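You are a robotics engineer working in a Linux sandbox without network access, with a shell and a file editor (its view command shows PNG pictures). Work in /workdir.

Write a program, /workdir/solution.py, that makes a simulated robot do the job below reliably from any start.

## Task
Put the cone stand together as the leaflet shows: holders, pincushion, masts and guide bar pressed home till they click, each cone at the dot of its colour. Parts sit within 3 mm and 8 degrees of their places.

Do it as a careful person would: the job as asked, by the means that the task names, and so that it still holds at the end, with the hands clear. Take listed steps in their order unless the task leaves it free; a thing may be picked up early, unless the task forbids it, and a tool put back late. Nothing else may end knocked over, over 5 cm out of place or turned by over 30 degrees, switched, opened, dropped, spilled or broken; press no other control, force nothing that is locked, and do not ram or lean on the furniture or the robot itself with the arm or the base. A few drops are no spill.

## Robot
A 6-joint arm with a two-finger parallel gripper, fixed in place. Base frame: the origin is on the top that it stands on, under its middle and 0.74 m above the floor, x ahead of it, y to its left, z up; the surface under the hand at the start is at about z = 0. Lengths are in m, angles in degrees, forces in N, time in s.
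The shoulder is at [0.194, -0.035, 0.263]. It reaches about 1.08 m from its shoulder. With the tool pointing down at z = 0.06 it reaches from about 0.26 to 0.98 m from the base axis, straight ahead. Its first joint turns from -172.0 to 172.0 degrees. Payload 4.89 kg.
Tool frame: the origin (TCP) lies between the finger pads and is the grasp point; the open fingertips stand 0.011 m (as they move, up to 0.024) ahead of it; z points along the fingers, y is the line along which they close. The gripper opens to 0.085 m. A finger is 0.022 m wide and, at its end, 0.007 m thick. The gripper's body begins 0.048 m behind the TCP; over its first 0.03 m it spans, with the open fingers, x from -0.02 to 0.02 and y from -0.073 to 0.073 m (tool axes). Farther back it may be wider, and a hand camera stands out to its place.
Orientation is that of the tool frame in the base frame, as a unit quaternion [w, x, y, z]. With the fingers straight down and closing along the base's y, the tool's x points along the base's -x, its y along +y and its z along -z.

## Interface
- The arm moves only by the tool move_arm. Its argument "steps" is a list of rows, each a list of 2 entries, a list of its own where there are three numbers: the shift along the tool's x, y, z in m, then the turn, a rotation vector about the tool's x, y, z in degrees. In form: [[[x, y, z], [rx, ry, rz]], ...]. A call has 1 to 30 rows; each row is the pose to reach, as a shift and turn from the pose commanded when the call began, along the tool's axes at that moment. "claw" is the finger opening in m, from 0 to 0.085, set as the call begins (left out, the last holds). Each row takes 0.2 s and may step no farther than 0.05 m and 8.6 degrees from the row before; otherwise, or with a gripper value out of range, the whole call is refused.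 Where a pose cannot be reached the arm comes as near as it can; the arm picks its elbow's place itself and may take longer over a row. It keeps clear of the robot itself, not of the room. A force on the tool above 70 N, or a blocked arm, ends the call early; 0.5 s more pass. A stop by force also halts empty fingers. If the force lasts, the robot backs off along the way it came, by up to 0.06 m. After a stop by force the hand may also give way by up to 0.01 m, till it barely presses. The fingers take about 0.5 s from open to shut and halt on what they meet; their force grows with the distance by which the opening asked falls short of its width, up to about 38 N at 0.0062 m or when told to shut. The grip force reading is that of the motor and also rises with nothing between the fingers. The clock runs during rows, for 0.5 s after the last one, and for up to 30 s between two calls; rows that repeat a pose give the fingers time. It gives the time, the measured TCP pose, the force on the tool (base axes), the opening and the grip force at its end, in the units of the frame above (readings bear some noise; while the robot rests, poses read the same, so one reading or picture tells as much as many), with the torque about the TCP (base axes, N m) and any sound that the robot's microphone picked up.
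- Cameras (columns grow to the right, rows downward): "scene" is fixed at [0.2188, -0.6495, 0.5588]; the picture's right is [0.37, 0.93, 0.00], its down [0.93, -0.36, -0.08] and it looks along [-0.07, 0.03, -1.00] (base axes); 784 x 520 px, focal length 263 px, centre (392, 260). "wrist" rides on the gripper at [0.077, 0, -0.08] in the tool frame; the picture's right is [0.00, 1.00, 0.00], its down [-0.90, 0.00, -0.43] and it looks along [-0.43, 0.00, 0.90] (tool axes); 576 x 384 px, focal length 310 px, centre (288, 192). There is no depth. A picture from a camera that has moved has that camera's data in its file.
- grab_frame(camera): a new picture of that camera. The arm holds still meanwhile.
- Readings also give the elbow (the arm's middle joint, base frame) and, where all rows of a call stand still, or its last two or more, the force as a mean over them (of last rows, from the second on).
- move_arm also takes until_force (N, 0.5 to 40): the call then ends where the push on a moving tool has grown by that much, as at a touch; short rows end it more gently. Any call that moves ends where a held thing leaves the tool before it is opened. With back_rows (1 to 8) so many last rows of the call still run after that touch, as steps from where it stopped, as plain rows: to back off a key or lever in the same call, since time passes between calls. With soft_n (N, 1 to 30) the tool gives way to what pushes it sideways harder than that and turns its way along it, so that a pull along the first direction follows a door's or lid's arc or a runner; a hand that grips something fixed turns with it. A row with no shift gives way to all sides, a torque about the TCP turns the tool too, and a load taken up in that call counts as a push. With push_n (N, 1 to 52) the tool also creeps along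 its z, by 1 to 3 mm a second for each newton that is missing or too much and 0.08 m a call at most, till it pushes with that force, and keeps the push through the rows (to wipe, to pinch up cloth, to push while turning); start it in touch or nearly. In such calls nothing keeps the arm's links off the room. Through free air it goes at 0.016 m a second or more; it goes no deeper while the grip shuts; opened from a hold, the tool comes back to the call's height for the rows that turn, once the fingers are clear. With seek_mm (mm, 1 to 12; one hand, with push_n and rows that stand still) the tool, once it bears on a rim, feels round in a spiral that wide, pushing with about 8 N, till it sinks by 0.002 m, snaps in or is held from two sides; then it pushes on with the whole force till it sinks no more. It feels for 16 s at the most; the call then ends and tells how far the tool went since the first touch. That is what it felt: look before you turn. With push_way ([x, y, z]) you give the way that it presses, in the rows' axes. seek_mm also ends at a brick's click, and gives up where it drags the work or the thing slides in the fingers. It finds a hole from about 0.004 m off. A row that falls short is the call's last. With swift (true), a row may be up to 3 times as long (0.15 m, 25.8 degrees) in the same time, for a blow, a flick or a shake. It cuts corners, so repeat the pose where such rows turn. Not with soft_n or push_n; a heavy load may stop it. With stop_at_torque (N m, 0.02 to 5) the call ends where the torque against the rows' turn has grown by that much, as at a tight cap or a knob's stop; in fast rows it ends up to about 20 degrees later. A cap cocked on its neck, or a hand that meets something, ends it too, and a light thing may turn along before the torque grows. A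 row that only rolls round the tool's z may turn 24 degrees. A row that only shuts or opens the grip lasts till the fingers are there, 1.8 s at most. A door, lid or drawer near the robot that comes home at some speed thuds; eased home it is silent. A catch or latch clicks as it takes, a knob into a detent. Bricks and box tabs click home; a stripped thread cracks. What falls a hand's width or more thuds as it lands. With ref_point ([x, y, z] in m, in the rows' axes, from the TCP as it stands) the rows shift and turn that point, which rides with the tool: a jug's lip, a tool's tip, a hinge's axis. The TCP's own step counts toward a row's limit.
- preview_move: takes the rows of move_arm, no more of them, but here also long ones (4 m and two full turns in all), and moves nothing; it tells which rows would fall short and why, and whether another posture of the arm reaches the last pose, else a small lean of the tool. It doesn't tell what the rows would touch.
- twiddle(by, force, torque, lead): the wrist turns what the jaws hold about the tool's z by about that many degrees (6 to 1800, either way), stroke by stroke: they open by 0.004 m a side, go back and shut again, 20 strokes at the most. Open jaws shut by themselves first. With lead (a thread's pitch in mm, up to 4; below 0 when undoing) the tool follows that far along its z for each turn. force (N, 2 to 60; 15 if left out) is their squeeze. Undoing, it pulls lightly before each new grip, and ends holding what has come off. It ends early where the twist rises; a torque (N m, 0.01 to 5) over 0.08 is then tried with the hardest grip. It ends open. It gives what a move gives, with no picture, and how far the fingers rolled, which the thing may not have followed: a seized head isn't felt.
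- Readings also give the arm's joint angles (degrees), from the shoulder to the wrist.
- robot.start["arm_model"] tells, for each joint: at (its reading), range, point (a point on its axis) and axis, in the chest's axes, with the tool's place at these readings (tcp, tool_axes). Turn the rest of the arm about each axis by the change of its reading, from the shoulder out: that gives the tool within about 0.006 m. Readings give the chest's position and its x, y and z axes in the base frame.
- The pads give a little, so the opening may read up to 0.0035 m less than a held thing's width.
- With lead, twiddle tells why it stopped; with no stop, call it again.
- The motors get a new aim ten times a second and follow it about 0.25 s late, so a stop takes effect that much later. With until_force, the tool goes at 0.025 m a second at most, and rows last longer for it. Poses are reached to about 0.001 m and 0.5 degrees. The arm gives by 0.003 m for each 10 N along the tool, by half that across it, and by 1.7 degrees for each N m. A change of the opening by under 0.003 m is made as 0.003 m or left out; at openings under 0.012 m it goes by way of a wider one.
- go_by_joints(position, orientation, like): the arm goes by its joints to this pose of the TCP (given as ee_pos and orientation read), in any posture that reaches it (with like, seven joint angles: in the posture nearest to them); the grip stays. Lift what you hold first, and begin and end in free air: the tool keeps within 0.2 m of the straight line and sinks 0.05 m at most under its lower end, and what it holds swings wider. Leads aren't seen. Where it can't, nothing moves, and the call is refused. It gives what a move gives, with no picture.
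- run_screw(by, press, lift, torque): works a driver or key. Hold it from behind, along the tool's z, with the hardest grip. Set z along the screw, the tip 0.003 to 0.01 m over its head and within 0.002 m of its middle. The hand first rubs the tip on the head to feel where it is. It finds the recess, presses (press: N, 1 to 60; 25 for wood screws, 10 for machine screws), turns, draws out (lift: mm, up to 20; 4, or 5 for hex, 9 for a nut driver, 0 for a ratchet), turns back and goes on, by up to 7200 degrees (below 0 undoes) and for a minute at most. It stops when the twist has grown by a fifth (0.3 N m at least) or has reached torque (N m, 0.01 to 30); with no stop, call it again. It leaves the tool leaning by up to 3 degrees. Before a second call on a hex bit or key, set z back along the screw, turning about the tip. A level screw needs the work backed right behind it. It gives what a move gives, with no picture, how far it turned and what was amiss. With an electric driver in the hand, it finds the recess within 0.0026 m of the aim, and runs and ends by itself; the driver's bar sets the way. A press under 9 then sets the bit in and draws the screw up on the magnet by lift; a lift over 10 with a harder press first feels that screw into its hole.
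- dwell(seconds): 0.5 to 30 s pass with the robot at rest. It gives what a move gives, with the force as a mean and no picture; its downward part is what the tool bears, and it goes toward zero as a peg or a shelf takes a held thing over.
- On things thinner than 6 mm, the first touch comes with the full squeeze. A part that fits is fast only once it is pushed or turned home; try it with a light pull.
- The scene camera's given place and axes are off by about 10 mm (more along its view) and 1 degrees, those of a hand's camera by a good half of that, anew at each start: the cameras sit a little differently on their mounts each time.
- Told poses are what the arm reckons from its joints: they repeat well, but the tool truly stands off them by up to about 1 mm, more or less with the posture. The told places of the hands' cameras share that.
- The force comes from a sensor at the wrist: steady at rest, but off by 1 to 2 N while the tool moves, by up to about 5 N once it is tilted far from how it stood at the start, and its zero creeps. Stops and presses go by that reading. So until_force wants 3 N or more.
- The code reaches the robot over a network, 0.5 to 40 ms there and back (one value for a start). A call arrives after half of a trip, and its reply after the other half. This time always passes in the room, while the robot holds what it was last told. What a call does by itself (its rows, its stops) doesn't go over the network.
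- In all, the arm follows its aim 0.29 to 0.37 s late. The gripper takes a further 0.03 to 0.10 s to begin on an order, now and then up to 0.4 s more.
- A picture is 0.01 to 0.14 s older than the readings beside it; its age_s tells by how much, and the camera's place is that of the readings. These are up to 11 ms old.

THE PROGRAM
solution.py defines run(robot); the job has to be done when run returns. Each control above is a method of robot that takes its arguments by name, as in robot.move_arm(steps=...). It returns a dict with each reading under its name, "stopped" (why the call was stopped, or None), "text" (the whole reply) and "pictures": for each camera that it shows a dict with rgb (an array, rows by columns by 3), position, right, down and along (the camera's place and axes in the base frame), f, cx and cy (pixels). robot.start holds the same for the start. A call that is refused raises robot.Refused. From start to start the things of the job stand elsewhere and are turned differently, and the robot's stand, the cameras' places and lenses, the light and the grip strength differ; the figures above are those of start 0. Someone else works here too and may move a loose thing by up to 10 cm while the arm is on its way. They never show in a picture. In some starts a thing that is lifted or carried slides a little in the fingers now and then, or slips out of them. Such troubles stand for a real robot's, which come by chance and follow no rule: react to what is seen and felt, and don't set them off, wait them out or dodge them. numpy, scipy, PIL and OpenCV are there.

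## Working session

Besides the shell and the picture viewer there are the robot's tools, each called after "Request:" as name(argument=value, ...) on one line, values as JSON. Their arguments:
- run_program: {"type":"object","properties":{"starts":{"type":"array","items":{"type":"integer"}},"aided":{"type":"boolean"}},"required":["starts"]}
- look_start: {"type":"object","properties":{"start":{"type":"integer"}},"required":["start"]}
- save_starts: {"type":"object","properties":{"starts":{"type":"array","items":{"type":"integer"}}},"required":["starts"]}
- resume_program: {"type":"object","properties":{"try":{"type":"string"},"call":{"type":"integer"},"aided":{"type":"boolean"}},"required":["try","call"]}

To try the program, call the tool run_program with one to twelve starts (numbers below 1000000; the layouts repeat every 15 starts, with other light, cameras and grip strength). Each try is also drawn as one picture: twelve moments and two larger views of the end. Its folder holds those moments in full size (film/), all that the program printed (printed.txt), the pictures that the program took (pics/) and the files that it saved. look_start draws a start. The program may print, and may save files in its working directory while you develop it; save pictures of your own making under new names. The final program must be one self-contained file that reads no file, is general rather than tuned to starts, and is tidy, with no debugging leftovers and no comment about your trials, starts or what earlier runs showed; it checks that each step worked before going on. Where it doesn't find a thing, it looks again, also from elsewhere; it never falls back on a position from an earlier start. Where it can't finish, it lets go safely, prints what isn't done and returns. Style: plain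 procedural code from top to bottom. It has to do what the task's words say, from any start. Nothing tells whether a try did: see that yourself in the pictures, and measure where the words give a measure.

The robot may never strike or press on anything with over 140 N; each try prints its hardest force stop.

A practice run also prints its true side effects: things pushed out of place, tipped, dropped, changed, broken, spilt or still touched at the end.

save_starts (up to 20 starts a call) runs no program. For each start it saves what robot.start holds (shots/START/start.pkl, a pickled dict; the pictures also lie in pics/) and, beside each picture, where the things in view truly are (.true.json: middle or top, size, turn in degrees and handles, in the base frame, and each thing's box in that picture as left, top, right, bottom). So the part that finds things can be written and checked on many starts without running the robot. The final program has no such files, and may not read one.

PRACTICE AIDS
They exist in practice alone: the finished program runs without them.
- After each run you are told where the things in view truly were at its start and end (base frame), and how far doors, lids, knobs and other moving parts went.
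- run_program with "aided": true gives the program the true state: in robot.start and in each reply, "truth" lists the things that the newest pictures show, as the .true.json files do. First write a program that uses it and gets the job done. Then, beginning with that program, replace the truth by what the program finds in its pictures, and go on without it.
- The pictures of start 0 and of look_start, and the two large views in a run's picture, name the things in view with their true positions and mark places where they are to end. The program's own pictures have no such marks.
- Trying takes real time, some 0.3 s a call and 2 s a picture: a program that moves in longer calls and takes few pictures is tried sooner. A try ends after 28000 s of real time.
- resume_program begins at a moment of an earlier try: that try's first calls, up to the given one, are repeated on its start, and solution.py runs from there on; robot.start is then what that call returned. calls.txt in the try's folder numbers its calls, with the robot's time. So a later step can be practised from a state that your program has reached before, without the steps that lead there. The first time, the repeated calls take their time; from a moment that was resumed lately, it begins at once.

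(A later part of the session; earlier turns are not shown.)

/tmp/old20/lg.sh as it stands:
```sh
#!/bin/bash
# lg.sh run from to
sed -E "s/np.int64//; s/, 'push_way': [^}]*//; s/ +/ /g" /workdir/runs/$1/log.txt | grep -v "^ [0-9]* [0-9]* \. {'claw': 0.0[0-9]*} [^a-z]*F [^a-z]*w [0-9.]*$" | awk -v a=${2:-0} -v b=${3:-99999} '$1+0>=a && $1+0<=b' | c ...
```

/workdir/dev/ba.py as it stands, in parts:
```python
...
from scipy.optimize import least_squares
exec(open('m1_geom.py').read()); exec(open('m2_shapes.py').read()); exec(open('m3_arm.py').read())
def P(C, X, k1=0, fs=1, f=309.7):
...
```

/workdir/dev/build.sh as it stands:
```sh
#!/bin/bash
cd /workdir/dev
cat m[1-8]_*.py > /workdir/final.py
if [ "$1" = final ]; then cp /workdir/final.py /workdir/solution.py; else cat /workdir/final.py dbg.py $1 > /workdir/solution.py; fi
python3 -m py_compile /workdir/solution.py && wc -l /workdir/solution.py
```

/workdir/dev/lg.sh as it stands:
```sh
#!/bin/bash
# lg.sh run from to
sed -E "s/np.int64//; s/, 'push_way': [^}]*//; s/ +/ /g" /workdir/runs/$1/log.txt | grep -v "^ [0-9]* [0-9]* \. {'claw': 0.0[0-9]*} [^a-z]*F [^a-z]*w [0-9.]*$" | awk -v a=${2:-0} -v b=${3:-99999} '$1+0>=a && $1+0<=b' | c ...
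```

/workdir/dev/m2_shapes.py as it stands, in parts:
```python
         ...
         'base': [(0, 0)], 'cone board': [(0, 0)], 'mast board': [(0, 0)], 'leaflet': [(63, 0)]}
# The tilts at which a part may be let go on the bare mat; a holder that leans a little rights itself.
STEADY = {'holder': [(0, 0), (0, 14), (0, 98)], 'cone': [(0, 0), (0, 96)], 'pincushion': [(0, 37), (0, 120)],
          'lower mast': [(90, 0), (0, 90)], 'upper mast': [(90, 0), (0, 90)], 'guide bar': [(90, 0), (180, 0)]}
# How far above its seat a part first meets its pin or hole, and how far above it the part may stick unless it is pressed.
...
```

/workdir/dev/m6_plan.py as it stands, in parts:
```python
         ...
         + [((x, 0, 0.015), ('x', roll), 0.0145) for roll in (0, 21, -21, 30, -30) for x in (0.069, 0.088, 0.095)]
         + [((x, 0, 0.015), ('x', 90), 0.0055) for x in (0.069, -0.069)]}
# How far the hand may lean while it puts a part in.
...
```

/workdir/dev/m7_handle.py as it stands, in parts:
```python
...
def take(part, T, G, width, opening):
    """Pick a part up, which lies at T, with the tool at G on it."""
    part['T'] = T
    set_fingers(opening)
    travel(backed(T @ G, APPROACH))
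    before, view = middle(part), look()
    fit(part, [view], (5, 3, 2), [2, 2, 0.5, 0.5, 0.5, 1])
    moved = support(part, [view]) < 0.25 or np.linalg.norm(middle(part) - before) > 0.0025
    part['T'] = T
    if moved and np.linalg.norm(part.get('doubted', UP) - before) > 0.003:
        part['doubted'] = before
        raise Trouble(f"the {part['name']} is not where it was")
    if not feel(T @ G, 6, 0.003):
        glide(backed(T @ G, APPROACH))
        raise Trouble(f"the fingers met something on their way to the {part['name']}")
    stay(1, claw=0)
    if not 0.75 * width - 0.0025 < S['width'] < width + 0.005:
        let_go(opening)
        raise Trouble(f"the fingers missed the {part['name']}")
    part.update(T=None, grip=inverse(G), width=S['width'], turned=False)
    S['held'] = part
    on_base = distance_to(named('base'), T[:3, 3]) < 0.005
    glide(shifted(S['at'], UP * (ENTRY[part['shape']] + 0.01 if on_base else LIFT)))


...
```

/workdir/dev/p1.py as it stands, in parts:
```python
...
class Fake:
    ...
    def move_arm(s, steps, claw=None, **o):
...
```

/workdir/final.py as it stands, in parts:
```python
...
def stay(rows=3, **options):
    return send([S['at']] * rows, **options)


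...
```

```bash
cd /workdir/dev; cat m8_job.py dbg.py ld.py
```

```text
# ---------------------------------------------------------------- the job

def begin(robot):
    S.clear()
    S.update(robot=robot, held=None, sounds=[], stops=[], blocked=[], overhang=OVERHANG, calibrated=False, rng=np.random.default_rng(1))
    note(robot.start)
    S['mount'] = S['told mount'] = inverse(S['at']) @ camera_pose(robot.start['pictures']['wrist'])
    S['first view'] = as_view(robot.start['pictures']['wrist'], OPEN)
    kinds = [dict(name=name, shape=name) for name in ('robot stand', 'leaflet', 'base')] + [dict(name='board', shape='cone board')] * 2
    kinds += [dict(name=f'{colour} cone', shape='cone', colour=colour) for colour in CONE_COLOURS]
    kinds += [dict(name=name, shape=name) for name in ['pincushion', 'lower mast', 'upper mast'] + ['holder'] * 4 + ['guide bar']]
    S['things'] = [dict(kind, T=None, failures=0, moves=0) for kind in kinds]
    named('robot stand')['T'] = np.eye(4)


def move_aside(part, leeway):
    """Take a part to a free spot, and turn it toward upright. Tells whether there was a way to."""
    grip = grip_for_moving(part, leeway)
    if grip:
        take(part, *grip)
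        put_down(part)
        part['moves'] += 1
    return bool(grip)


def advance(part):
    """Bring a loose part a step nearer to its seat: put it in, or set it up for a better grip, or make room around it."""
    study(part)
    if seat_under(part) is not None:
        return make_fast(part, seat_under(part), len(S['sounds']))
    for leeway in (0, 0.05, 0.15):      # how much farther than usual the arm may reach past the table's edge
        grip = grip_for_seat(part, leeway)
        if grip:
            take(part, *grip)
            return put_in(part)
        worth_moving = part['moves'] < (1 if tilt_of(part['T']) < 5 and leeway == 0 else 3)
        if worth_moving and move_aside(part, leeway):
            return
        neighbour = in_the_way(part, grip_for_moving if worth_moving else grip_for_seat, leeway)
        if neighbour and neighbour['moves'] < 3:
            study(neighbour)
            if move_aside(neighbour, leeway):
                return
    if tilt_of(part['T']) > 20:
        shove(part)
    raise Trouble(f"the {part['name']} could not be gripped where it was")


def recover():
    """After trouble: put down what is still held, or look for it where it fell."""
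    part = S['held']
    for by_touch in (False, False, True, True):
        if S['held']:
            part.update(seen=S['at'][:3, 3] * [1, 1, 0], moves=0)
            with contextlib.suppress(Trouble):
                if S['width'] < EMPTY:
                    S['held'] = None
                elif by_touch or part['turned']:
                    put_down_by_touch(part)
                else:
                    put_down(part)
    if S['held']:
        with contextlib.suppress(Trouble):
            feel(shifted(S['at'], -apply(S['at'], load_points())[:, 2].min() * UP), 4, 0.004)
            let_go(S['width'] + 0.016)
        S['held'] = None
    if part and part['T'] is None:
        with contextlib.suppress(Trouble):
            study(part)


def assemble():
    """Put the loose parts in, in the leaflet's order. Tells whether all went in."""
    for shape in PARTS:
        for _ in range(50):
            waiting = [part for part in loose_parts() if part['shape'] == shape and part['failures'] < 8]
            if not waiting:
                break
            part = min(waiting, key=lambda part: (int(part['failures']), part['T'] is None, part['T'] is not None and tilt_of(part['T']) > 5))
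            try:
                advance(part)
            except Trouble as trouble:
                print(f'Trying again: {trouble}.')
                part['failures'] += 0.3 if S['width'] < EMPTY and S['held'] else 1
                part['moves'] = min(part['moves'], 2)
                recover()
                if int(part['failures']) == 5:      # it may have been mistaken for something else: search the whole table
                    part['T'] = None
                    part.pop('seen', None)
        if any(part['shape'] == shape for part in loose_parts()):
            return False
    return True


def all_there():
    """Look the finished stand over. Parts that are not seen in their places count as loose again."""
    views = check_base()
    for part in [thing for thing in S['things'] if 'seat' in thing and thing['shape'] == 'cone']:
        if not in_place(part, views) and not in_place(part, views_of(part)):
            del part['seat'], part['sure']
    return not loose_parts()


def stand_clear():
    """Lift the hand away from everything."""
    for height in (0.1, 0.05):
        if visit(shifted(S['at'], UP * height)):
            break


def run(robot):
    begin(robot)
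    learnt = False
    for _ in range(4):
        try:
            if not learnt:
                learn_table(as_view(robot.start['pictures']['scene']))
                learnt = True
            if not assemble() or all_there():
                break
        except Trouble as trouble:
            print(f'Trying again: {trouble}.')
    with contextlib.suppress(Trouble):
        stand_clear()
    left = [part['name'] for part in S['things'] if part['shape'] in PARTS and not part.get('sure')]
    print(f"Not done: {', '.join(left)}." if left else 'The cone stand is put together.')


# ======================= DEBUG WRAPPER (practice only)
import pickle, time as _time, sys as _sys
np.set_printoptions(suppress=True, linewidth=220, precision=4)
_log = open('log.txt', 'w', buffering=1); _st = open('states.pkl', 'wb'); _D = dict(call=0, truth=[], t=0, depth=0)
def L(*a): print('%4d %5.0f ' % (_D['call'], _D['t']) + '  ' * _D['depth'], *a, file=_log)
def _tname(t): return {'holder': 'cone holder', 'cone': t.get('colour', '') + ' overlock', 'base': 'stand base'}.get(t['shape'], t['shape'])
def _cmp(t, T=None):
    T = t['T'] if T is None else T
    if T is None: return 'T=None'
    m = apply(T, bounds(t['shape'])[1]); s = 'at %s tilt %.0f' % (np.round(m, 3), tilt_of(T))
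    c = [u for u in _D['truth'] if _tname(t) in u['name']]
    if not c: return s
    u = min(c, key=lambda u: np.linalg.norm(m - u['centre']))
    s += ' err %s tilt %.1f/%d' % (np.round((m - u['centre']) * 1000, 1), tilt_of(T), u['tilt'])
    if not is_round(t['shape']): s += ' yaw %.1f' % ((heading(T[:3, 0]) - u['yaw'] + 90) % 180 - 90)
    return s
class _Spy:
    def __init__(s, r): s.r = r; s.start = r.start; s.Refused = r.Refused
    def __getattr__(s, name):
        def call(**k):
            r = getattr(s.r, name)(**k); _D['call'] += 1; _D['t'] = r.get('time_s', _D['t'])
            if name == 'grab_frame':
                _D['truth'] = r.get('truth') or []
                pickle.dump(dict(call=_D['call'], mount=S['mount'], told=S['told mount'], width=S['width'], mat=S.get('mat'), table=(S.get('table'), S.get('table box')), things=S['things'], held=S['held'], truth=_D['truth'], cal=S['calibrated'],
                                 where=[f.f_code.co_name for f in _frames()], pic={k: v for k, v in r['pictures']['wrist'].items() if k != 'rgb'}), _st); _st.flush()
            else:
                o = {a: round(float(b), 4) for a, b in k.items() if a not in ('steps', 'push_way')}
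                extra = [l[:150] for l in r['text'].split('\n') if l.startswith(('heard', 'out of', 'the tool went', 'stopped'))]
                if o or extra: L('.', o, np.round(r['ee_pos'], 4), 'F', np.round(r['wrist_force'], 1), 'w', r['grip_width'], *[e.replace('the force on the tool changed by as much as was asked', 'touch').split('; the commanded')[0] for e in extra])
            return r
        return call
def _frames():
    f = _sys._getframe()
    while f:
        if not f.f_code.co_name.startswith(('_', 'call', 'wrapped', '<')): yield f
        f = f.f_back
def _wrap(name, pre=None, post=None):
    f = globals()[name]
    def wrapped(*a, **k):
        if pre: L(name, pre(*a))
        _D['depth'] += 1
        try: r = f(*a, **k)
        except Trouble as e:
            if not hasattr(e, 'told'): e.told = 1; L('TROUBLE in', name, e)
            raise
        finally: _D['depth'] -= 1
        if post: L(name, '->', post(r, *a))
        return r
    globals()[name] = wrapped
_nm = lambda p, *a: p['name']
_tl = lambda T: round(angle(T[:3, 2], -UP))
_wrap('advance', lambda p: '==== %s (failures %d)' % (p['name'], p['failures']))
_wrap('study', None, lambda r, p: p['name'] + ' ' + _cmp(p))
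_wrap('survey', lambda *a: str(a))
_wrap('measure_base', None, lambda r, v: _cmp(named('base')) + ' marks %.2f' % support(named('base'), r, ['marks']) + ' mount %s' % ((S['mount'] - S['told mount'])[:3, 3] * 1000))
_wrap('learn_table', None, lambda r, v: str(S['dots']) + ''.join('\n            %-12s %s' % (t['name'], _cmp(t).split(' err')[0]) for t in S['things'][1:]))
_wrap('take', lambda p, T, G, w, o: '%s tool tilt %d at %s open %.3f gap %.1f excess %.0f q %s' % (p['name'], _tl(T @ G), np.round(apply(G, UP * fingertip(w)) * 1000), o, 1000 * clearance(T @ G, o, [p])[0], 1000 * excess(T @ G, o)[0], np.round(joints(T @ G))))
_wrap('put_in', _nm, lambda r, p: 'done')
_wrap('put_down', _nm, lambda r, p, *a: _cmp(p).split(' err')[0])
_wrap('press', _nm)
_wrap('line_up', None, lambda r, p: 'home %s tilt %d' % (r[1][:3, 3], _tl(r[1])))
_wrap('in_place', None, lambda r, p, v: '%s %s support %.2f' % (p['name'], r, support(p, v)) + ' ' + _cmp(p))
_wrap('base_stayed', None, lambda r, v: '%s %s' % (r, _cmp(named('base'))) + ' xy %s' % (named('base')['T'][:2, 3] * 1000))
_wrap('recover', lambda: '')
_wrap('put_down_by_touch', _nm)
_wrap('check_base', lambda: '')
_wrap('in_the_way', None, lambda r, p, f, l: '%s %s %s' % (r and r['name'], f.__name__, l))
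_wrap('all_there', None, lambda r: r)
_check_grip = check_grip
def check_grip(view):
    p = S['held']; g = p['grip']; _check_grip(view); d = p['grip'] @ inverse(g); c = bounds(p['shape'])[1]
    v = dict(view, clear=clear_of_fingers(view, S['width']), maps={})
    L('check_grip shift', np.round((apply(p['grip'], c) - apply(g, c)) * 1000, 1), 'turn', np.round(np.degrees(to_rotvec(d[:3, :3])), 1), 'support %.2f' % support(dict(p, T=view['tool'] @ p['grip']), [v]), _cmp(p, view['tool'] @ p['grip']))
_run = run
def run(robot):
    t0 = _time.process_time()
    _run(_Spy(robot))
    print('calls', _D['call'], 'robot time', _D['t'], 'cpu %.0f' % (_time.process_time() - t0))
import sys, pickle, glob, re, time
sys.path.insert(0,'/workdir')
import numpy as np
np.set_printoptions(suppress=True, linewidth=200, precision=4)
exec(open('/workdir/final.py').read())
from PIL import Image
def states(run):
    out=[]; f=open(f'/workdir/runs/{run}/states.pkl','rb')
    pics=sorted(glob.glob(f'/workdir/runs/{run}/pics/*_wrist.png'),key=lambda s:int(re.findall(r'(\d+)_wrist',s)[0]))[1:]
    while True:
        try: s=pickle.load(f)
        except Exception: break
        s['file']=pics[len(out)] if len(out)<len(pics) else None; out.append(s)
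    return out
def use(s, keep=False):
    import copy
    s=copy.deepcopy(s)
    S.update(mount=s['mount'],width=s['width'],mat=s['mat'],table=s['table'][0],things=s['things'],held=s['held'],calibrated=s['cal'],rng=np.random.default_rng(0),sounds=[],stops=[],blocked=[],overhang=OVERHANG,dots=CONE_COLOURS)
    S['told mount']=s['told']; S['table box']=s['table'][1]
    v=view_of(s); S['at']=v['tool']; S['first view']=dict(v,clear=clear_of_fingers(v,OPEN))
    return v
def view_of(s):
    return as_view(dict(s['pic'],rgb=np.array(Image.open(s['file']).convert('RGB'))),s['width'])
def bare(s):
    import copy
    s=copy.deepcopy(s)
    S.update(mount=s['mount'],width=s['width'],mat=s['mat'],table=s['table'][0],things=s['things'],held=s['held'],calibrated=s['cal'],rng=np.random.default_rng(0),sounds=[],stops=[],blocked=[],overhang=OVERHANG,dots=CONE_COLOURS)
    S['told mount']=s['told']; S['table box']=s['table'][1]; S['at']=camera_pose(s['pic'])@inverse(s['told'])
```

```bash
cd /workdir/dev; cat ../runs/029_start45/printed.txt; grep -n "guide bar" ../runs/029_start45/log.txt | head -5; N=$(grep "advance ==== guide" ../runs/029_start45/log.txt | head -1 | awk '{print $1}'); ./lg.sh 029_start45 $N 99999 200 | head -120; ls ../runs/029_start45 ../runs/029_start45/pics | head -30
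```

```text
Trying again: the red cone slipped out of the fingers.
Trying again: the fingers missed the guide bar.
Trying again: the fingers missed the guide bar.
Trying again: the guide bar slipped out of the fingers.
Trying again: the guide bar slipped out of the fingers.
Trying again: the guide bar could not be gripped where it was.
Trying again: the guide bar could not be gripped where it was.
Trying again: the guide bar could not be gripped where it was.
Trying again: the guide bar could not be gripped where it was.
Trying again: the guide bar could not be gripped where it was.
Trying again: the guide bar could not be gripped where it was.
Not done: guide bar.
calls 715 robot time 1690.3 cpu 285
21:            guide bar    at [ 0.193 -0.122  0.023] tilt 0
284: 390   877  advance ==== guide bar (failures 0)
286: 395   888    study -> guide bar at [ 0.194 -0.122  0.024] tilt 0 err [-0.5  0.3 -0.3] tilt 0.0/0 yaw -0.4
287: 395   888    take guide bar tool tilt 30 at [69.  2. 12.] open 0.024 gap 10.5 excess 0 q [-46.   9. 155. 137. 104.  65.]
292: 403   910      TROUBLE in take the fingers missed the guide bar
 390 877 put_in -> done
 390 877 advance ==== guide bar (failures 0)
 395 888 study -> guide bar at [ 0.194 -0.122 0.024] tilt 0 err [-0.5 0.3 -0.3] tilt 0.0/0 yaw -0.4
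 395 888 take guide bar tool tilt 30 at [69. 2. 12.] open 0.024 gap 10.5 excess 0 q [-46. 9. 155. 137. 104. 65.]
 400 906 . {'until_force': 6.0} [ 0.2245 -0.0597 0.0516] F [ 0.1 -0.8 -1.2] w 0.0231
 403 910 TROUBLE in take the fingers missed the guide bar
 403 910 recover 
 403 910 advance ==== guide bar (failures 1)
 408 918 study -> guide bar at [ 0.191 -0.121 0.024] tilt 0 err [-0.1 -0.5 -0.4] tilt 0.0/0 yaw 0.4
 408 918 take guide bar tool tilt 30 at [69. -2. 12.] open 0.021 gap 12.3 excess 0 q [-64. 15. 151. 149. 115. 38.]
 412 933 . {'until_force': 6.0} [ 0.1921 -0.1917 0.0524] F [-0.3 -0.7 -1.6] w 0.0205
 415 937 TROUBLE in take the fingers missed the guide bar
 415 937 recover 
 415 937 advance ==== guide bar (failures 2)
 420 946 study -> guide bar at [ 0.194 -0.122 0.024] tilt 0 err [-0.3 -0.2 -0.4] tilt 0.0/0 yaw -0.1
 420 946 take guide bar tool tilt 23 at [68. 1. 11.] open 0.030 gap 9.7 excess 0 q [-45. 7. 156. 144. 102. 83.]
 424 960 . {'until_force': 6.0} [ 0.2443 -0.0698 0.0526] F [-0.5 -0.7 -0.9] w 0.0304
 426 962 put_in guide bar
 427 967 . {} [ 0.4715 -0.5075 0.156 ] F [ 0.1 -0.9 -1. ] w 0.0 heard: thud stopped in row 19: the held thing left the tool
 427 967 TROUBLE in line_up the guide bar slipped out of the fingers
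 427 967 recover 
 427 967 survey (array([ 0.4715, -0.5075, 0. ]), 0.16, 4)
 433 976 base_stayed -> True at [ 0.22 -0.48 0.042] tilt 0 err [-0.6 -0.4 -0.1] tilt 0.0/0 yaw -0.5 xy [ 220.3875 -480.4449]
 439 994 study -> guide bar at [ 0.549 -0.564 0.017] tilt 179 err [ 0.1 1.1 -1.1] tilt 178.8/180 yaw 0.4
 439 994 advance ==== guide bar (failures 2)
 444 1006 study -> guide bar at [ 0.549 -0.564 0.016] tilt 179 err [ 0.1 1.3 -1.8] tilt 178.6/180 yaw 0.4
 444 1006 take guide bar tool tilt 1 at [ 0. 0. 13.] open 0.034 gap 15.4 excess 0 q [-59. 52. 77. 128. 91. 55.]
 448 1020 . {'until_force': 6.0} [ 0.5501 -0.5635 0.0307] F [-0.1 -0.4 0.3] w 0.0337
 450 1022 put_down guide bar
 452 1024 check_grip shift [-0.8 0.1 -1.1] turn [-0.9 0.9 0.1] support 0.43 at [ 0.509 -0.512 0.059] tilt 179 err [ 0. 0.5 -0.7] tilt 178.7/179 yaw 0.1
 454 1029 . {'until_force': 4.0} [ 0.5107 -0.5093 0.031 ] F [ 0.7 -1.4 1.1] w 0.0182 stopped in row 10: touch
 456 1032 put_down -> at [ 0.51 -0.51 0.017] tilt 180
 456 1032 advance ==== guide bar (failures 2)
 461 1042 study -> guide bar at [ 0.509 -0.511 0.016] tilt 180 err [-0.2 0.4 -1.9] tilt 179.8/180 yaw 0.3
 461 1042 take guide bar tool tilt 0 at [ 0. 0. 13.] open 0.034 gap 16.3 excess 0 q [-60. 45. 92. 138. 90. 60.]
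 465 1060 . {'until_force': 6.0} [ 0.5083 -0.5099 0.0316] F [-0.2 -1.2 1.3] w 0.0333
 467 1062 put_down guide bar
 469 1065 check_grip shift [-0.2 0.1 -0. ] turn [-0.3 0.3 0. ] support 0.47 at [ 0.47 -0.55 0.057] tilt 179 err [-0.4 0.1 -0.8] tilt 179.4/179 yaw 0.2
 471 1070 . {'until_force': 4.0} [ 0.4706 -0.5501 0.0315] F [-0.1 -1.8 1.1] w 0.0182 stopped in row 10: touch
 473 1073 put_down -> at [ 0.47 -0.55 0.016] tilt 180
 473 1073 advance ==== guide bar (failures 2)
 478 1082 study -> guide bar at [ 0.47 -0.55 0.016] tilt 179
 478 1082 take guide bar tool tilt 1 at [ 0. 0. 11.] open 0.034 gap 20.1 excess 0 q [-65. 45. 92. 138. 90. -95.]
 482 1097 . {'until_force': 6.0} [ 0.4698 -0.5494 0.0333] F [ 0.7 -0.6 0.7] w 0.0333
 484 1099 put_down guide bar
 485 1101 . {} [ 0.4703 -0.5501 0.0754] F [-0.4 0.1 0.2] w 0.0 stopped in row 4: the held thing left the tool
 485 1101 TROUBLE in put_down the guide bar slipped out of the fingers
 485 1101 recover 
 485 1101 survey (array([ 0.4703, -0.5501, 0. ]), 0.16, 4)
 491 1115 base_stayed -> True at [ 0.22 -0.48 0.042] tilt 0 err [-0.6 -0.4 -0.1] tilt 0.0/0 yaw -0.5 xy [ 220.3875 -480.4449]
 496 1133 study -> guide bar at [ 0.472 -0.553 0.016] tilt 179 err [-0.1 0.4 -2.2] tilt 179.4/180 yaw 0.2
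 496 1133 advance ==== guide bar (failures 2)
 500 1142 study -> guide bar at [ 0.471 -0.553 0.017] tilt 179 err [-0.5 0.4 -1.1] tilt 178.9/180 yaw 0.2
 500 1142 take guide bar tool tilt 1 at [ 0. 0. 13.] open 0.034 gap 17.1 excess 0 q [-65. 46. 91. 138. 90. -89.]
 504 1162 . {'until_force': 6.0} [ 0.4715 -0.5525 0.0323] F [-0.3 -0.2 0.9] w 0.034
 506 1164 put_down guide bar
 508 1165 check_grip shift [-0.5 0.1 0.4] turn [-0.8 -0.3 0.2] support 0.42 at [ 0.471 -0.55 0.057] tilt 179 err [-0.5 -0.3 -1.4] tilt 179.1/179 yaw -0.4
 510 1170 . {'until_force': 4.0} [ 0.4702 -0.5502 0.0323] F [ 0.3 -1. 0.9] w 0.0182 stopped in row 10: touch
 512 1174 put_down -> at [ 0.471 -0.55 0.017] tilt 180
 512 1174 advance ==== guide bar (failures 2)
 517 1183 study -> guide bar at [ 0.47 -0.55 0.018] tilt 179
 517 1183 take guide bar tool tilt 1 at [-0. 0. 16.] open 0.034 gap 15.1 excess 0 q [-65. 46. 92. 138. 90. 85.]
 521 1200 . {'until_force': 6.0} [ 0.4698 -0.55 0.0313] F [ 0.6 -0.3 0.6] w 0.0333
 523 1202 put_down guide bar
 525 1204 check_grip shift [0.3 0.1 1.2] turn [-0.7 0.4 -0. ] support 0.47 at [ 0.471 -0.549 0.056] tilt 180 err [-0. -0.3 -1.1] tilt 179.5/179 yaw 0.0
 527 1209 . {'until_force': 4.0} [ 0.47 -0.5507 0.0311] F [-0.4 -0.6 -0.4] w 0.0182 stopped in row 10: touch
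 529 1212 put_down -> at [ 0.47 -0.551 0.017] tilt 180
 529 1212 advance ==== guide bar (failures 2)
 534 1222 study -> guide bar at [ 0.47 -0.55 0.016] tilt 180 err [-0.3 0.1 -2. ] tilt 179.6/180 yaw 0.2
 534 1222 take guide bar tool tilt 0 at [ 0. 0. 13.] open 0.034 gap 15.9 excess 0 q [-65. 46. 91. 137. 90. 85.]
 538 1240 . {'until_force': 6.0} [ 0.4697 -0.5501 0.0317] F [ 0.1 -0.1 0.3] w 0.0333
 540 1242 put_down guide bar
 542 1244 check_grip shift [0. 0.1 0.2] turn [-0.4 0.7 -0.1] support 0.48 at [ 0.47 -0.531 0.057] tilt 179 err [-0.3 -1.2 -1.6] tilt 179.3/180 yaw 0.1
 544 1249 . {'until_force': 4.0} [ 0.4705 -0.5299 0.0323] F [ 0.6 -0.2 0.6] w 0.0182 stopped in row 10: touch
 546 1252 put_down -> at [ 0.47 -0.53 0.017] tilt 180
 546 1252 advance ==== guide bar (failures 2)
 551 1262 study -> guide bar at [ 0.47 -0.529 0.017] tilt 179 err [-0.4 0.7 -0.6] tilt 179.4/180 yaw 0.3
 551 1262 in_the_way -> None grip_for_seat 0
 551 1262 in_the_way -> None grip_for_seat 0.05
 551 1262 in_the_way -> None grip_for_seat 0.15
 554 1280 . {'until_force': 4.0} [ 0.3803 -0.505 0.0369] F [ 0.5 -0.7 0.5] w 0.0
 555 1283 . {'until_force': 6.0} [ 0.4198 -0.5155 0.0381] F [ 0.2 -0.2 0.4] w 0.0
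 556 1285 TROUBLE in advance the guide bar could not be gripped where it was
 556 1285 recover 
 556 1285 advance ==== guide bar (failures 3)
 561 1295 study -> guide bar at [ 0.47 -0.529 0.016] tilt 179 err [-0.3 0.7 -1.6] tilt 179.4/180 yaw 0.3
 561 1295 take guide bar tool tilt 1 at [ 0. 0. 13.] open 0.034 gap 16.5 excess 0 q [-64. 44. 95. 139. 90. 86.]
 565 1311 . {'until_force': 6.0} [ 0.4702 -0.5294 0.032 ] F [ 0.3 -0.7 -0.4] w 0.0337
 567 1313 put_down guide bar
 569 1315 check_grip shift [-0.1 0.1 0.3] turn [-0.4 1. 0. ] support 0.48 at [ 0.47 -0.531 0.058] tilt 179 err [-0.4 0.1 -1.5] tilt 179.1/179 yaw 0.2
 571 1320 . {'until_force': 4.0} [ 0.4703 -0.5303 0.0322] F [ 0. -0.5 0.7] w 0.0182 stopped in row 10: touch
 573 1323 put_down -> at [ 0.47 -0.53 0.017] tilt 180
 573 1323 advance ==== guide bar (failures 3)
 578 1332 study -> guide bar at [ 0.47 -0.53 0.016] tilt 179
 578 1332 in_the_way -> None grip_for_seat 0
 578 1332 in_the_way -> None grip_for_seat 0.05
 578 1332 in_the_way -> None grip_for_seat 0.15
 581 1350 . {'until_force': 4.0} [ 0.4061 -0.493 0.0365] F [ 0.4 -0.6 0.9] w 0.0
 582 1353 . {'until_force': 6.0} [ 0.4418 -0.5138 0.0364] F [ 0.2 -0.5 0.3] w 0.0
 583 1355 TROUBLE in advance the guide bar could not be gripped where it was
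 583 1355 recover 
 583 1355 advance ==== guide bar (failures 4)
 588 1365 study -> guide bar at [ 0.469 -0.53 0.017] tilt 179
 588 1365 take guide bar tool tilt 1 at [ 0. 0. 13.] open 0.034 gap 17.5 excess 0 q [-64. 44. 95. 140. 90. 86.]
 593 1386 . {'until_force': 6.0} [ 0.4698 -0.5302 0.0325] F [-0.1 0.1 0.6] w 0.0333
 595 1388 put_down guide bar
 597 1393 check_grip shift [0.1 0.1 1. ] turn [-0.1 1.2 0.2] support 0.45 at [ 0.45 -0.43 0.057] tilt 179 err [-0. -0.2 -1.3] tilt 179.0/178 yaw -0.4
 599 1398 . {'until_force': 4.0} [ 0.4502 -0.4296 0.0333] F [ 0.7 -0.5 1.5] w 0.0182 stopped in row 10: touch
 601 1401 put_down -> at [ 0.45 -0.43 0.017] tilt 180
 601 1401 advance ==== guide bar (failures 4)
 606 1411 study -> guide bar at [ 0.449 -0.43 0.017] tilt 179
 606 1411 in_the_way -> None grip_for_seat 0
 606 1411 in_the_way -> None grip_for_seat 0.05
 606 1411 in_the_way -> None grip_for_seat 0.15
 609 1430 . {'until_force': 4.0} [ 0.4197 -0.5423 0.0368] F [ 0.8 -0.4 0.9] w 0.0
 610 1433 . {'until_force': 6.0} [ 0.4302 -0.5023 0.0369] F [-0.2 -0.6 0.7] w 0.0
 611 1435 TROUBLE in advance the guide bar could not be gripped where it was
 611 1435 recover 
 611 1435 advance ==== guide bar (failures 5)
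 611 1435 survey (None, 1.3, 10)
../runs/029_start45:
calls.txt
film
film.png
log.txt
pics
printed.txt
solution.py
states.pkl

../runs/029_start45/pics:
000_scene.json
000_scene.png
000_wrist.json
000_wrist.png
004_wrist.json
004_wrist.png
007_wrist.json
007_wrist.png
009_wrist.json
009_wrist.png
012_wrist.json
012_wrist.png
014_wrist.json
014_wrist.png
017_wrist.json
017_wrist.png
020_wrist.json
020_wrist.png
023_wrist.json
```

```bash
cd /workdir/dev; awk '$1+0>=399 && $1+0<=427' ../runs/029_start45/log.txt | grep claw | cut -c1-200; echo; for r in ../runs/02[4-9]_start*/log.txt; do echo $r $(grep -A4 "take guide bar" $r | grep -E "take guide|'claw': 0.0}" | sed -E "s/ +/ /g; s/gap.*//; s/.*take guide bar//; s/.*F \[[^]]*\]//" | head -4 | tr '\n' ';'); done
```

```text
 401   907      . {'claw': 0.0} [ 0.2247 -0.0598  0.052 ] F [ 0.  -1.5  0.5] w 0.0
 402   908      . {'claw': 0.0235} [ 0.2247 -0.0595  0.051 ] F [ 0.1 -1.4 -0.8] w 0.0241
 404   911      . {'claw': 0.085} [ 0.2579 -0.0696  0.1124] F [-0.7 -1.4 -1.2] w 0.0851
 409   924      . {'claw': 0.0205} [ 0.2376 -0.1707  0.1691] F [ 0.  -0.3  0. ] w 0.0205
 413   934      . {'claw': 0.0} [ 0.1921 -0.1917  0.0523] F [-0.3 -0.8 -1.3] w 0.0
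 414   935      . {'claw': 0.0205} [ 0.1921 -0.1917  0.0523] F [-0.3 -0.8 -1.2] w 0.0208
 416   938      . {'claw': 0.085} [ 0.2263 -0.1961  0.1127] F [-0.2 -1.1 -0.6] w 0.0851
 421   951      . {'claw': 0.0305} [ 0.2276 -0.1751  0.169 ] F [ 0.2 -0.6  0. ] w 0.0304
 425   961      . {'claw': 0.0} [ 0.2446 -0.0699  0.0531] F [ 1.2 -1.   0.2] w 0.0145

../runs/025_start27/log.txt
../runs/025_start28/log.txt
../runs/025_start31/log.txt
../runs/025_start35/log.txt
../runs/025_start42/log.txt
../runs/025_start43/log.txt
../runs/026_start28/log.txt
../runs/026_start33/log.txt
../runs/026_start36/log.txt
../runs/026_start39/log.txt
../runs/026_start41/log.txt
../runs/026_start44/log.txt
../runs/028_start15/log.txt tool tilt 30 at [69. 2. 12.] open 0.021 ; w 0.0151;
../runs/029_start39/log.txt tool tilt 30 at [69. 2. 12.] open 0.021 ; w 0.0152;
../runs/029_start45/log.txt tool tilt 30 at [69. 2. 12.] open 0.024 ; w 0.0; tool tilt 30 at [69. -2. 12.] open 0.021 ; w 0.0;
../runs/029_start46/log.txt tool tilt 0 at [ 0. 0. 10.] open 0.034 ; w 0.018;
../runs/029_start47/log.txt tool tilt 0 at [95. 0. 10.] open 0.030 ; w 0.014;
../runs/029_start48/log.txt tool tilt 10 at [67. 0. 5.] open 0.030 ; w 0.0141;
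../runs/029_start51/log.txt tool tilt 20 at [67. 0. 10.] open 0.030 ; w 0.0141;
../runs/029_start53/log.txt tool tilt 0 at [95. 0. 5.] open 0.030 ; w 0.0141;
../runs/029_start55/log.txt tool tilt 0 at [88. 0. 5.] open 0.030 ; w 0.014;
../runs/029_start56/log.txt tool tilt 0 at [ 0. 0. 10.] open 0.034 ; w 0.0178;
../runs/029_start57/log.txt tool tilt 10 at [86. 0. 5.] open 0.030 ; w 0.014;
../runs/029_start58/log.txt tool tilt 10 at [67. 0. 5.] open 0.030 ; w 0.014;
../runs/029_start59/log.txt tool tilt 10 at [67. 0. 5.] open 0.030 ; w 0.014;
```

```bash
cd /workdir/dev; cat p4.py p8.py mkres.py; cat /tmp/body.py
```

```text
import sys; A=sys.argv[1:]; sys.argv=sys.argv[:1]
exec(open('p1.py').read().split("if __name__")[0])
_fw=free_way
def free_way(end):
    t0=time.time(); w=_fw(end)
    if not w or time.time()-t0>2:
        ends=np.array([S['at'],end]); print('   way',bool(w),'%.1fs'%(time.time()-t0),ends[:,:3,3].tolist() and ends[:,:3,3].round(3).tolist(),joints(ends).round().tolist(),clearance(ends,S['width'],[S['held']],load_points()),excess(ends,S['width']),flush=True)
        if not w: raise SystemExit
    return w
_bg=best_grip
def best_grip(part,*a):
    t0=time.time(); g=_bg(part,*a)
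    if time.time()-t0>3 or not g: print('   grip',part['name'],bool(g),a[-1],'%.1fs'%(time.time()-t0),flush=True)
    return g
for s in map(int,A):
    R = setup(s, s); t0 = time.time(); print('start', s,flush=True)
    import os
    if os.environ.get('FALL'):
        for n,(a,b) in (('lower mast',(90,0)),('upper mast',(0,90) if s%2 else (90,0)),('guide bar',(90,0))):
            p=named(n); p['seen']=middle(p); spot=spare_places(p,middle(p))[0][-1,:3,3]*[1,1,0]
            p['T']=shifted(resting(n,turn('z',37*s+len(n)*50)@turn('x',a)@turn('y',b)),spot)
        for t in S['things']:
            if t['shape'] in ('holder','cone','pincushion'): t['seat']=pose(free_seats(t)[0]); t['T']=named('base')['T']@t['seat']
    try: assemble()
    except SystemExit: pass
    print('   left', [p['name'] for p in loose_parts()], 'calls', R.calls, 'rows', R.rows, 'worst %.0f'%(1000*R.worst), R.where, '%.0f s' % (time.time() - t0),flush=True)
exec(open('ld.py').read())
rng=np.random.default_rng(0)
for run in sys.argv[1:]:
    s=[s for s in states(run) if s['where'][1]=='take' and sum('seat' in t for t in s['things'])==11][0]; print(run)
    for k in range(7):
        bare(s); part=named('guide bar'); part['failures']=0
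        if k: part['T']=shifted(part['T'],rng.uniform(-1,1,3)*[0.0015,0.0015,0.001])
        d=rng.uniform(-0.06,0.06,3)*[1,1,0]*(k>3); named('base')['T']=shifted(named('base')['T'],d); move_with_base()
        t0=time.time(); g=grip_for_seat(part,0)
        if not g: print('   none',d,bool(grip_for_moving(part,0))); continue
        T,G,w,o=g; print('  ',d[:2].round(2),(apply(G,UP*fingertip(w))*1000).round(),'roll %.0f'%np.degrees(np.arcsin(G[2,1])),o,joints(T@G).round(),(clearance(T@G,o,[part])*1000).round(1),'%.0fs'%(time.time()-t0))
# mkres.py RUN CALL body.py -> /tmp/res.py : experiment that starts with the state at that grab_frame call
import sys
exec(open('v1.py').read().split("if __name__")[0])
s=at(sys.argv[1],int(sys.argv[2])); s.pop('file'); s.pop('truth')
dots=eval(re.findall(r"learn_table -> (\(.*\))",open(f'/workdir/runs/{sys.argv[1]}/log.txt').read())[0])
open('/tmp/res.py','w').write(f'''
def run(robot):
    s = pickle.loads({pickle.dumps(s)!r})
    R = _Spy(robot); _D['call'] = s['call']
    S.clear(); S.update(robot=R, mount=s['mount'], width=s['width'], mat=s['mat'], table=s['table'][0], things=s['things'], held=s['held'], calibrated=True,
        rng=np.random.default_rng(0), sounds=[], stops=[], blocked=[], overhang=OVERHANG, dots={dots!r})
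    S['told mount'] = s['told']; S['table box'] = s['table'][1]
    S['first view'] = as_view(R.grab_frame(camera='wrist')['pictures']['wrist'], OPEN); note(R.dwell(seconds=0.5))
'''+''.join('    '+l for l in open(sys.argv[3])))
assemble()
print([p['name'] for p in S['things'] if p['shape'] in PARTS and not p.get('sure')])
```

```bash
cd /workdir/dev; sed -n '395,404p' ../runs/029_start45/calls.txt | cut -c1-160
cat > /workdir/solution.py <<'E'
import numpy as np
def run(robot):
    def show(r):
        print(r['ee_pos'], r['wrist_force'], r['grip_width'], [(u['centre'],u['yaw'],u['tilt']) for u in r.get('truth') or [] if 'guide' in u['name']])
    show(robot.grab_frame(camera='wrist'))
    for c in (0.019,0.016,0.013,0.0):
        r=robot.move_arm(steps=[[[0,0,0],[0,0,0]]],claw=c); show(r)
        show(robot.grab_frame(camera='wrist'))
E
```

```text
395 887.5 s grab_frame
396 894.7 s move_arm
397 900.3 s move_arm
398 902.1 s move_arm
399 902.2 s grab_frame
400 905.6 s move_arm
401 906.7 s move_arm
402 907.7 s move_arm
403 909.7 s move_arm
404 911.0 s move_arm
```

Request:
resume_program(try="029_start45", call=400, aided=true)

```text
start 45: the program crashed; ended at 906 s after 1 calls; force stops 0; side effects: none; picture: runs/030_start45/film.png
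truly, at the start (base frame, m): cone stand base middle [0.222, -0.48, 0.042], turned -69.0 degrees; red overlock cone middle [0.161, -0.738, 0.058], turned 78.0 degrees; yellow overlock cone middle [0.202, -0.822, 0.058], turned 157.0 degrees; green overlock cone middle [0.049, -0.848, 0.022], turned 93.0 degrees; blue overlock cone middle [0.235, -0.717, 0.058], turned 180.0 degrees; cone holder middle [0.36, -0.831, 0.031], turned -180.0 degrees; cone holder middle [0.36, -0.699, 0.031], turned 180.0 degrees; cone holder middle [0.3, -0.857, 0.024], turned 61.0 degrees; cone holder middle [0.31, -0.746, 0.024], turned 80.0 degrees; green lower mast middle [0.247, -0.201, 0.055], turned 163.0 degrees; white upper mast middle [0.283, -0.087, 0.048], turned 163.0 degrees; thread guide bar middle [0.194, -0.122, 0.024], turned 73.0 degrees; pink pincushion middle [0.361, -0.174, 0.03], turned 163.0 degrees; mast board middle [0.28, -0.149, 0.01], turned 73.0 degrees
truly, at the end (base frame, m): cone stand base middle [0.221, -0.48, 0.042], turned -69.0 degrees; red overlock cone middle [0.164, -0.391, 0.071], turned 70.0 degrees; yellow overlock cone middle [0.188, -0.456, 0.071], turned 170.0 degrees; green overlock cone middle [0.213, -0.52, 0.071], turned -67.0 degrees; blue overlock cone middle [0.237, -0.584, 0.071], turned -172.0 degrees; cone holder middle [0.238, -0.584, 0.045], turned 176.0 degrees; green lower mast middle [0.266, -0.463, 0.074], turned -69.0 degrees; white upper mast middle [0.266, -0.463, 0.152], turned -69.0 degrees; thread guide bar middle [0.194, -0.122, 0.024], turned 73.0 degrees; pink pincushion middle [0.298, -0.557, 0.044], turned 156.0 degrees; mast board middle [0.28, -0.149, 0.01], turned 73.0 degrees
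Traceback (most recent call last):
  File "solution.py", line 5, in run
    show(robot.grab_frame(camera='wrist'))
    ~~~~^^^^^^^^^^^^^^^^^^^^^^^^^^^^^^^^^^
  File "solution.py", line 4, in show
    print(r['ee_pos'], r['wrist_force'], r['grip_width'], [(u['centre'],u['yaw'],u['tilt']) for u in r.get('truth') or [] if 'guide' in u['name']])
          ~^^^^^^^^^^
KeyError: 'ee_pos'
```

```bash
cd /workdir; sed -i "s/r\['ee_pos'\], r\['wrist_force'\], r\['grip_width'\]/r.get('ee_pos'), r.get('wrist_force'), r.get('grip_width')/" solution.py
```

```text
(no output)
```

Request:
resume_program(try="029_start45", call=400, aided=true)

```text
start 45: the program ran to its end; ended at 910 s after 9 calls; force stops 0; side effects: cs guide is still touched; picture: runs/031_start45/film.png
truly, at the start (base frame, m): cone stand base middle [0.222, -0.48, 0.042], turned -69.0 degrees; red overlock cone middle [0.161, -0.738, 0.058], turned 78.0 degrees; yellow overlock cone middle [0.202, -0.822, 0.058], turned 157.0 degrees; green overlock cone middle [0.049, -0.848, 0.022], turned 93.0 degrees; blue overlock cone middle [0.235, -0.717, 0.058], turned 180.0 degrees; cone holder middle [0.36, -0.831, 0.031], turned -180.0 degrees; cone holder middle [0.36, -0.699, 0.031], turned 180.0 degrees; cone holder middle [0.3, -0.857, 0.024], turned 61.0 degrees; cone holder middle [0.31, -0.746, 0.024], turned 80.0 degrees; green lower mast middle [0.247, -0.201, 0.055], turned 163.0 degrees; white upper mast middle [0.283, -0.087, 0.048], turned 163.0 degrees; thread guide bar middle [0.194, -0.122, 0.024], turned 73.0 degrees; pink pincushion middle [0.361, -0.174, 0.03], turned 163.0 degrees; mast board middle [0.28, -0.149, 0.01], turned 73.0 degrees
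truly, at the end (base frame, m): cone stand base middle [0.221, -0.48, 0.042], turned -69.0 degrees; red overlock cone middle [0.164, -0.391, 0.071], turned 70.0 degrees; yellow overlock cone middle [0.188, -0.456, 0.071], turned 170.0 degrees; green overlock cone middle [0.213, -0.52, 0.071], turned -67.0 degrees; blue overlock cone middle [0.237, -0.584, 0.071], turned -172.0 degrees; cone holder middle [0.238, -0.584, 0.045], turned 176.0 degrees; green lower mast middle [0.266, -0.463, 0.074], turned -69.0 degrees; white upper mast middle [0.266, -0.463, 0.152], turned -69.0 degrees; thread guide bar middle [0.194, -0.122, 0.024], turned 72.0 degrees; pink pincushion middle [0.298, -0.557, 0.044], turned 156.0 degrees; mast board middle [0.28, -0.149, 0.01], turned 73.0 degrees
None None None [([0.194, -0.122, 0.024], 73.0, 0)]
[0.2246, -0.0596, 0.0517] [0.1, -1.1, -1.7] 0.0191 [([0.194, -0.122, 0.024], 73.0, 0)]
None None None [([0.194, -0.122, 0.024], 73.0, 0)]
[0.2246, -0.0596, 0.0517] [-0.1, -1.1, -1.3] 0.0158 [([0.194, -0.122, 0.024], 73.0, 0)]
None None None [([0.194, -0.122, 0.024], 73.0, 0)]
[0.2246, -0.0596, 0.0517] [0.1, -0.9, -1.2] 0.0152 [([0.194, -0.122, 0.024], 72.0, 0)]
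None None None [([0.194, -0.122, 0.024], 72.0, 0)]
[0.2246, -0.0596, 0.0517] [0.0, -0.9, -1.3] 0.0152 [([0.194, -0.122, 0.024], 72.0, 0)]
None None None [([0.194, -0.122, 0.024], 72.0, 0)]
```

```bash
cd /workdir; cat > /workdir/solution.py <<'E'
import numpy as np
def run(robot):
    def show(r):
        print(r.get('ee_pos'), r.get('wrist_force'), r.get('grip_width'), [(u['centre'],u['yaw'],u['tilt']) for u in r.get('truth') or [] if 'guide' in u['name']])
    for c in (0.016,0.0,0.0235,0.0,0.0235,0.0):
        r=robot.move_arm(steps=[[[0,0,0],[0,0,0]]],claw=c); show(r)
        if c==0: show(robot.grab_frame(camera='wrist'))
E
```

```text
(no output)
```

Request:
resume_program(try="029_start45", call=400, aided=true)

```text
start 45: the program ran to its end; ended at 912 s after 9 calls; force stops 0; side effects: cs guide is still touched; picture: runs/032_start45/film.png
truly, at the start (base frame, m): cone stand base middle [0.222, -0.48, 0.042], turned -69.0 degrees; red overlock cone middle [0.161, -0.738, 0.058], turned 78.0 degrees; yellow overlock cone middle [0.202, -0.822, 0.058], turned 157.0 degrees; green overlock cone middle [0.049, -0.848, 0.022], turned 93.0 degrees; blue overlock cone middle [0.235, -0.717, 0.058], turned 180.0 degrees; cone holder middle [0.36, -0.831, 0.031], turned -180.0 degrees; cone holder middle [0.36, -0.699, 0.031], turned 180.0 degrees; cone holder middle [0.3, -0.857, 0.024], turned 61.0 degrees; cone holder middle [0.31, -0.746, 0.024], turned 80.0 degrees; green lower mast middle [0.247, -0.201, 0.055], turned 163.0 degrees; white upper mast middle [0.283, -0.087, 0.048], turned 163.0 degrees; thread guide bar middle [0.194, -0.122, 0.024], turned 73.0 degrees; pink pincushion middle [0.361, -0.174, 0.03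], turned 163.0 degrees; mast board middle [0.28, -0.149, 0.01], turned 73.0 degrees
truly, at the end (base frame, m): cone stand base middle [0.221, -0.48, 0.042], turned -69.0 degrees; red overlock cone middle [0.164, -0.391, 0.071], turned 70.0 degrees; yellow overlock cone middle [0.188, -0.456, 0.071], turned 170.0 degrees; green overlock cone middle [0.213, -0.52, 0.071], turned -67.0 degrees; blue overlock cone middle [0.237, -0.584, 0.071], turned -172.0 degrees; cone holder middle [0.238, -0.584, 0.045], turned 176.0 degrees; green lower mast middle [0.266, -0.463, 0.074], turned -69.0 degrees; white upper mast middle [0.266, -0.463, 0.152], turned -69.0 degrees; thread guide bar middle [0.191, -0.12, 0.025], turned 77.0 degrees; pink pincushion middle [0.298, -0.557, 0.044], turned 156.0 degrees; mast board middle [0.279, -0.149, 0.01], turned 73.0 degrees
[0.2246, -0.0596, 0.0517] [0.0, -0.9, -1.5] 0.0158 [([0.194, -0.122, 0.024], 73.0, 0)]
[0.2246, -0.0596, 0.0517] [0.1, -1.0, -1.3] 0.0152 [([0.194, -0.122, 0.024], 73.0, 0)]
None None None [([0.194, -0.122, 0.024], 73.0, 0)]
[0.2246, -0.0596, 0.0517] [0.0, -0.9, -1.2] 0.0231 [([0.194, -0.122, 0.024], 73.0, 0)]
[0.2248, -0.0597, 0.052] [0.7, -0.5, 0.4] 0.0 [([0.192, -0.12, 0.025], 78.0, 7)]
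None None None [([0.192, -0.12, 0.025], 78.0, 7)]
[0.2247, -0.0596, 0.0512] [-0.1, -1.1, -0.6] 0.0241 [([0.191, -0.121, 0.024], 82.0, 0)]
[0.2247, -0.0594, 0.0521] [0.1, -2.3, -0.5] 0.0 [([0.191, -0.12, 0.025], 77.0, 7)]
None None None [([0.191, -0.12, 0.025], 77.0, 7)]
```

```bash
cd /workdir/dev; mkdir -p old29; cp m[1-8]_*.py old29/
python3 - <<'E'
import re
def sub(f,a,b):
    s=open(f).read(); assert s.count(a)==1,(f,a,s.count(a)); open(f,'w').write(s.replace(a,b))
sub('m7_handle.py',"""    stay(1, claw=0)
    if not 0.75""","""    for claw in (width + 0.0015, 0):        # fingers that shut at full speed can flick a part out
        stay(1, claw=claw)
    if not 0.75""")
sub('m6_plan.py',"""for x in (0.069, -0.069)]}""","""for x in (0.069, -0.069)] + [((0, 0, 0), ('z', 90), 0.027)]}""")
sub('m2_shapes.py',"""'guide bar': [(90, 0), (180, 0)]}""","""'guide bar': [(90, 0), (110, 0), (120, 0), (180, 0)]}""")
sub('m2_shapes.py',"a holder that leans a little rights itself.","one that leans a little settles by itself.")
E
sed -i "s/('guide bar',(90,0)))/('guide bar',(int(os.environ['FALL']),0)))/" p4.py; cat p1.py | head -70; ./build.sh
```

```text
from vz import *
import time, sys, glob
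for f in sorted(glob.glob('/workdir/dev/m[1-8]_*.py')): exec(open(f).read())
np.set_printoptions(suppress=True, linewidth=200, precision=3)
class Fake:
    class Refused(Exception): pass
    def __init__(s, st): s.start = st; s.T = None; s.w = 0.085; s.calls = 0; s.rows = 0; s.worst = 0; s.where = ''
    def move_arm(s, steps, claw=None, **o):
        T0 = S['at']; prev = T0; s.calls += 1; s.rows += len(steps); assert 1 <= len(steps) <= 30
        for sh, rv in steps:
            T = T0 @ pose(sh, from_rotvec(np.radians(rv)))
            d = np.linalg.norm(T[:3, 3] - prev[:3, 3]); a = np.degrees(np.linalg.norm(to_rotvec(prev[:3, :3].T @ T[:3, :3])))
            if d > 0.05 or a > 8.6: raise s.Refused('row %.3f %.1f' % (d, a))
            if not in_reach(T): print('   OUT', joints(T))
            e = excess(T, s.w)[0]
            if e > s.worst: s.worst = e; s.where = (s.calls, T[:3, 3].round(2).tolist(), joints(T).round().tolist())
            prev = T
        if 'until_force' in o and S.get('stop') is not None and T[2, 3] < S['stop']: T = shifted(T, UP * (S['stop'] - T[2, 3]))
        if claw is not None: s.w = claw if claw > 0 or not S.get('gw') else S.pop('gw')
        q = Rotation.from_matrix(T[:3, :3]).as_quat()
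        return dict(ee_pos=T[:3, 3], orientation=[q[3], *q[:3]], grip_width=s.w, stopped=None, text='heard: snap' if o.get('push_n', 0) > 15 else '')
def truth(s):
    th = {}
    for c in ('scene', 'wrist'):
        for t in json.load(open(f'/workdir/shots/{s}/pics/000_{c}.true.json'))['things']: th[(t['name'], tuple(t['centre']))] = t
    return list(th.values())
def tname(t): return {'holder': 'cone holder', 'cone': t.get('colour', '') + ' overlock', 'base': 'stand base'}.get(t['shape'], t['shape'])
def setup(s, seed):
    rng = np.random.default_rng(seed); st = start(s); R = Fake(st); begin(R); S['calibrated'] = True; S['dots'] = CONE_COLOURS
    sc = as_view(st['pictures']['scene']); S['mat'] = mat_hue([sc]); note_table([sc])
    if s in STARTS:
        d = data(s); V = [as_view(l['pic'], l['width']) for l in d['log'][:8]]; S['mat'] = mat_hue(V); note_table(V)
    else:
        d = data(1 if s == 11 else 0); V = [as_view(l['pic'], l['width']) for l in d['log'][:8]]; S['mat'] = mat_hue(V); note_table(V)
    tr = truth(s); ref = truth(1 if s in (1, 11) else 0)
    for t in S['things'][1:]:
        if t['name'] == 'board': continue
        c = [u for u in tr if tname(t) in u['name']] or [u for u in ref if tname(t) in u['name']]
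        u = c[0]
        if u in tr: tr.remove(u)
        Rm = turn('z', rng.uniform(0, 360) if u['tilt'] else u['yaw']) @ turn('y', u['tilt'])
        if t['shape'] == 'leaflet': Rm = turn('z', u['yaw']) @ turn('x', 63)
        t['T'] = pose(np.array(u['centre']) - Rm @ bounds(t['shape'])[1], Rm)
    b1, b2 = [t for t in S['things'] if t['name'] == 'board']; bar = named('guide bar')['T']
    b2['shape'] = 'mast board'; out = bar[:3, 1] * np.sign(bar[:3, 1] @ (middle(named('lower mast')) - bar[:3, 3]))
    b2['T'] = pose((bar[:3, 3] + out * 0.09) * [1, 1, 0], bar[:3, :3])
    b1['T'] = pose([0.26, -0.765, 0], turn('z', 90)) if s not in (1, 11) else pose([0.18, 0.29, 0])
    return R
study = lambda part: part.update(seen=middle(part))
look = lambda: None
check_grip = lambda v: None
base_stayed = lambda v: True
in_place = lambda p, v: True
fit = lambda *a, **k: None
support = lambda *a: 1
_take, _put_in, _put_down = take, put_in, put_down
def tl(T): return round(angle(T[:3, 2], -UP))
def take(part, T, G, width, opening):
    S['gw'] = width; P = T @ G
    S['line'] = '%-11s t%3d pick %2d roll %2d gap %4.1f ex %.0f at %s op %.0f' % (part['name'], tilt_of(T), tl(P), np.degrees(np.arcsin(abs(P[2, 1]))), 1000 * min(clearance(P, o, [part])[0] for o in (width, opening)), 1000 * excess(P, opening)[0], np.round(apply(G, UP * fingertip(width)) * 1000), (opening - width) * 500)
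    _take(part, T, G, width, opening)
_let_go = let_go
def let_go(o):
    if S['held']:
        g = 1000 * clearance(S['at'], o, [])[0]
        if VERB or g < 9 or 'ex 0' not in S['line'] or excess(S['at'], o)[0] > 0 or tl(S['at']) > 0 or 'pick  0' not in S['line']: print('  ', S['line'], '-> %2d gap %.1f ex %.0f tilt %d' % (tl(S['at']), g, 1000 * excess(S['at'], o)[0], tilt_of(S['at'] @ S['held']['grip'])))
    held = S['held']; S['stop'] = None; _let_go(o)
    if held and S.pop('down', 0): held['T'] = shifted(held['T'], 0.004 * UP)
_line_up, _press = line_up, press
def line_up(part):
1796 /workdir/solution.py
```

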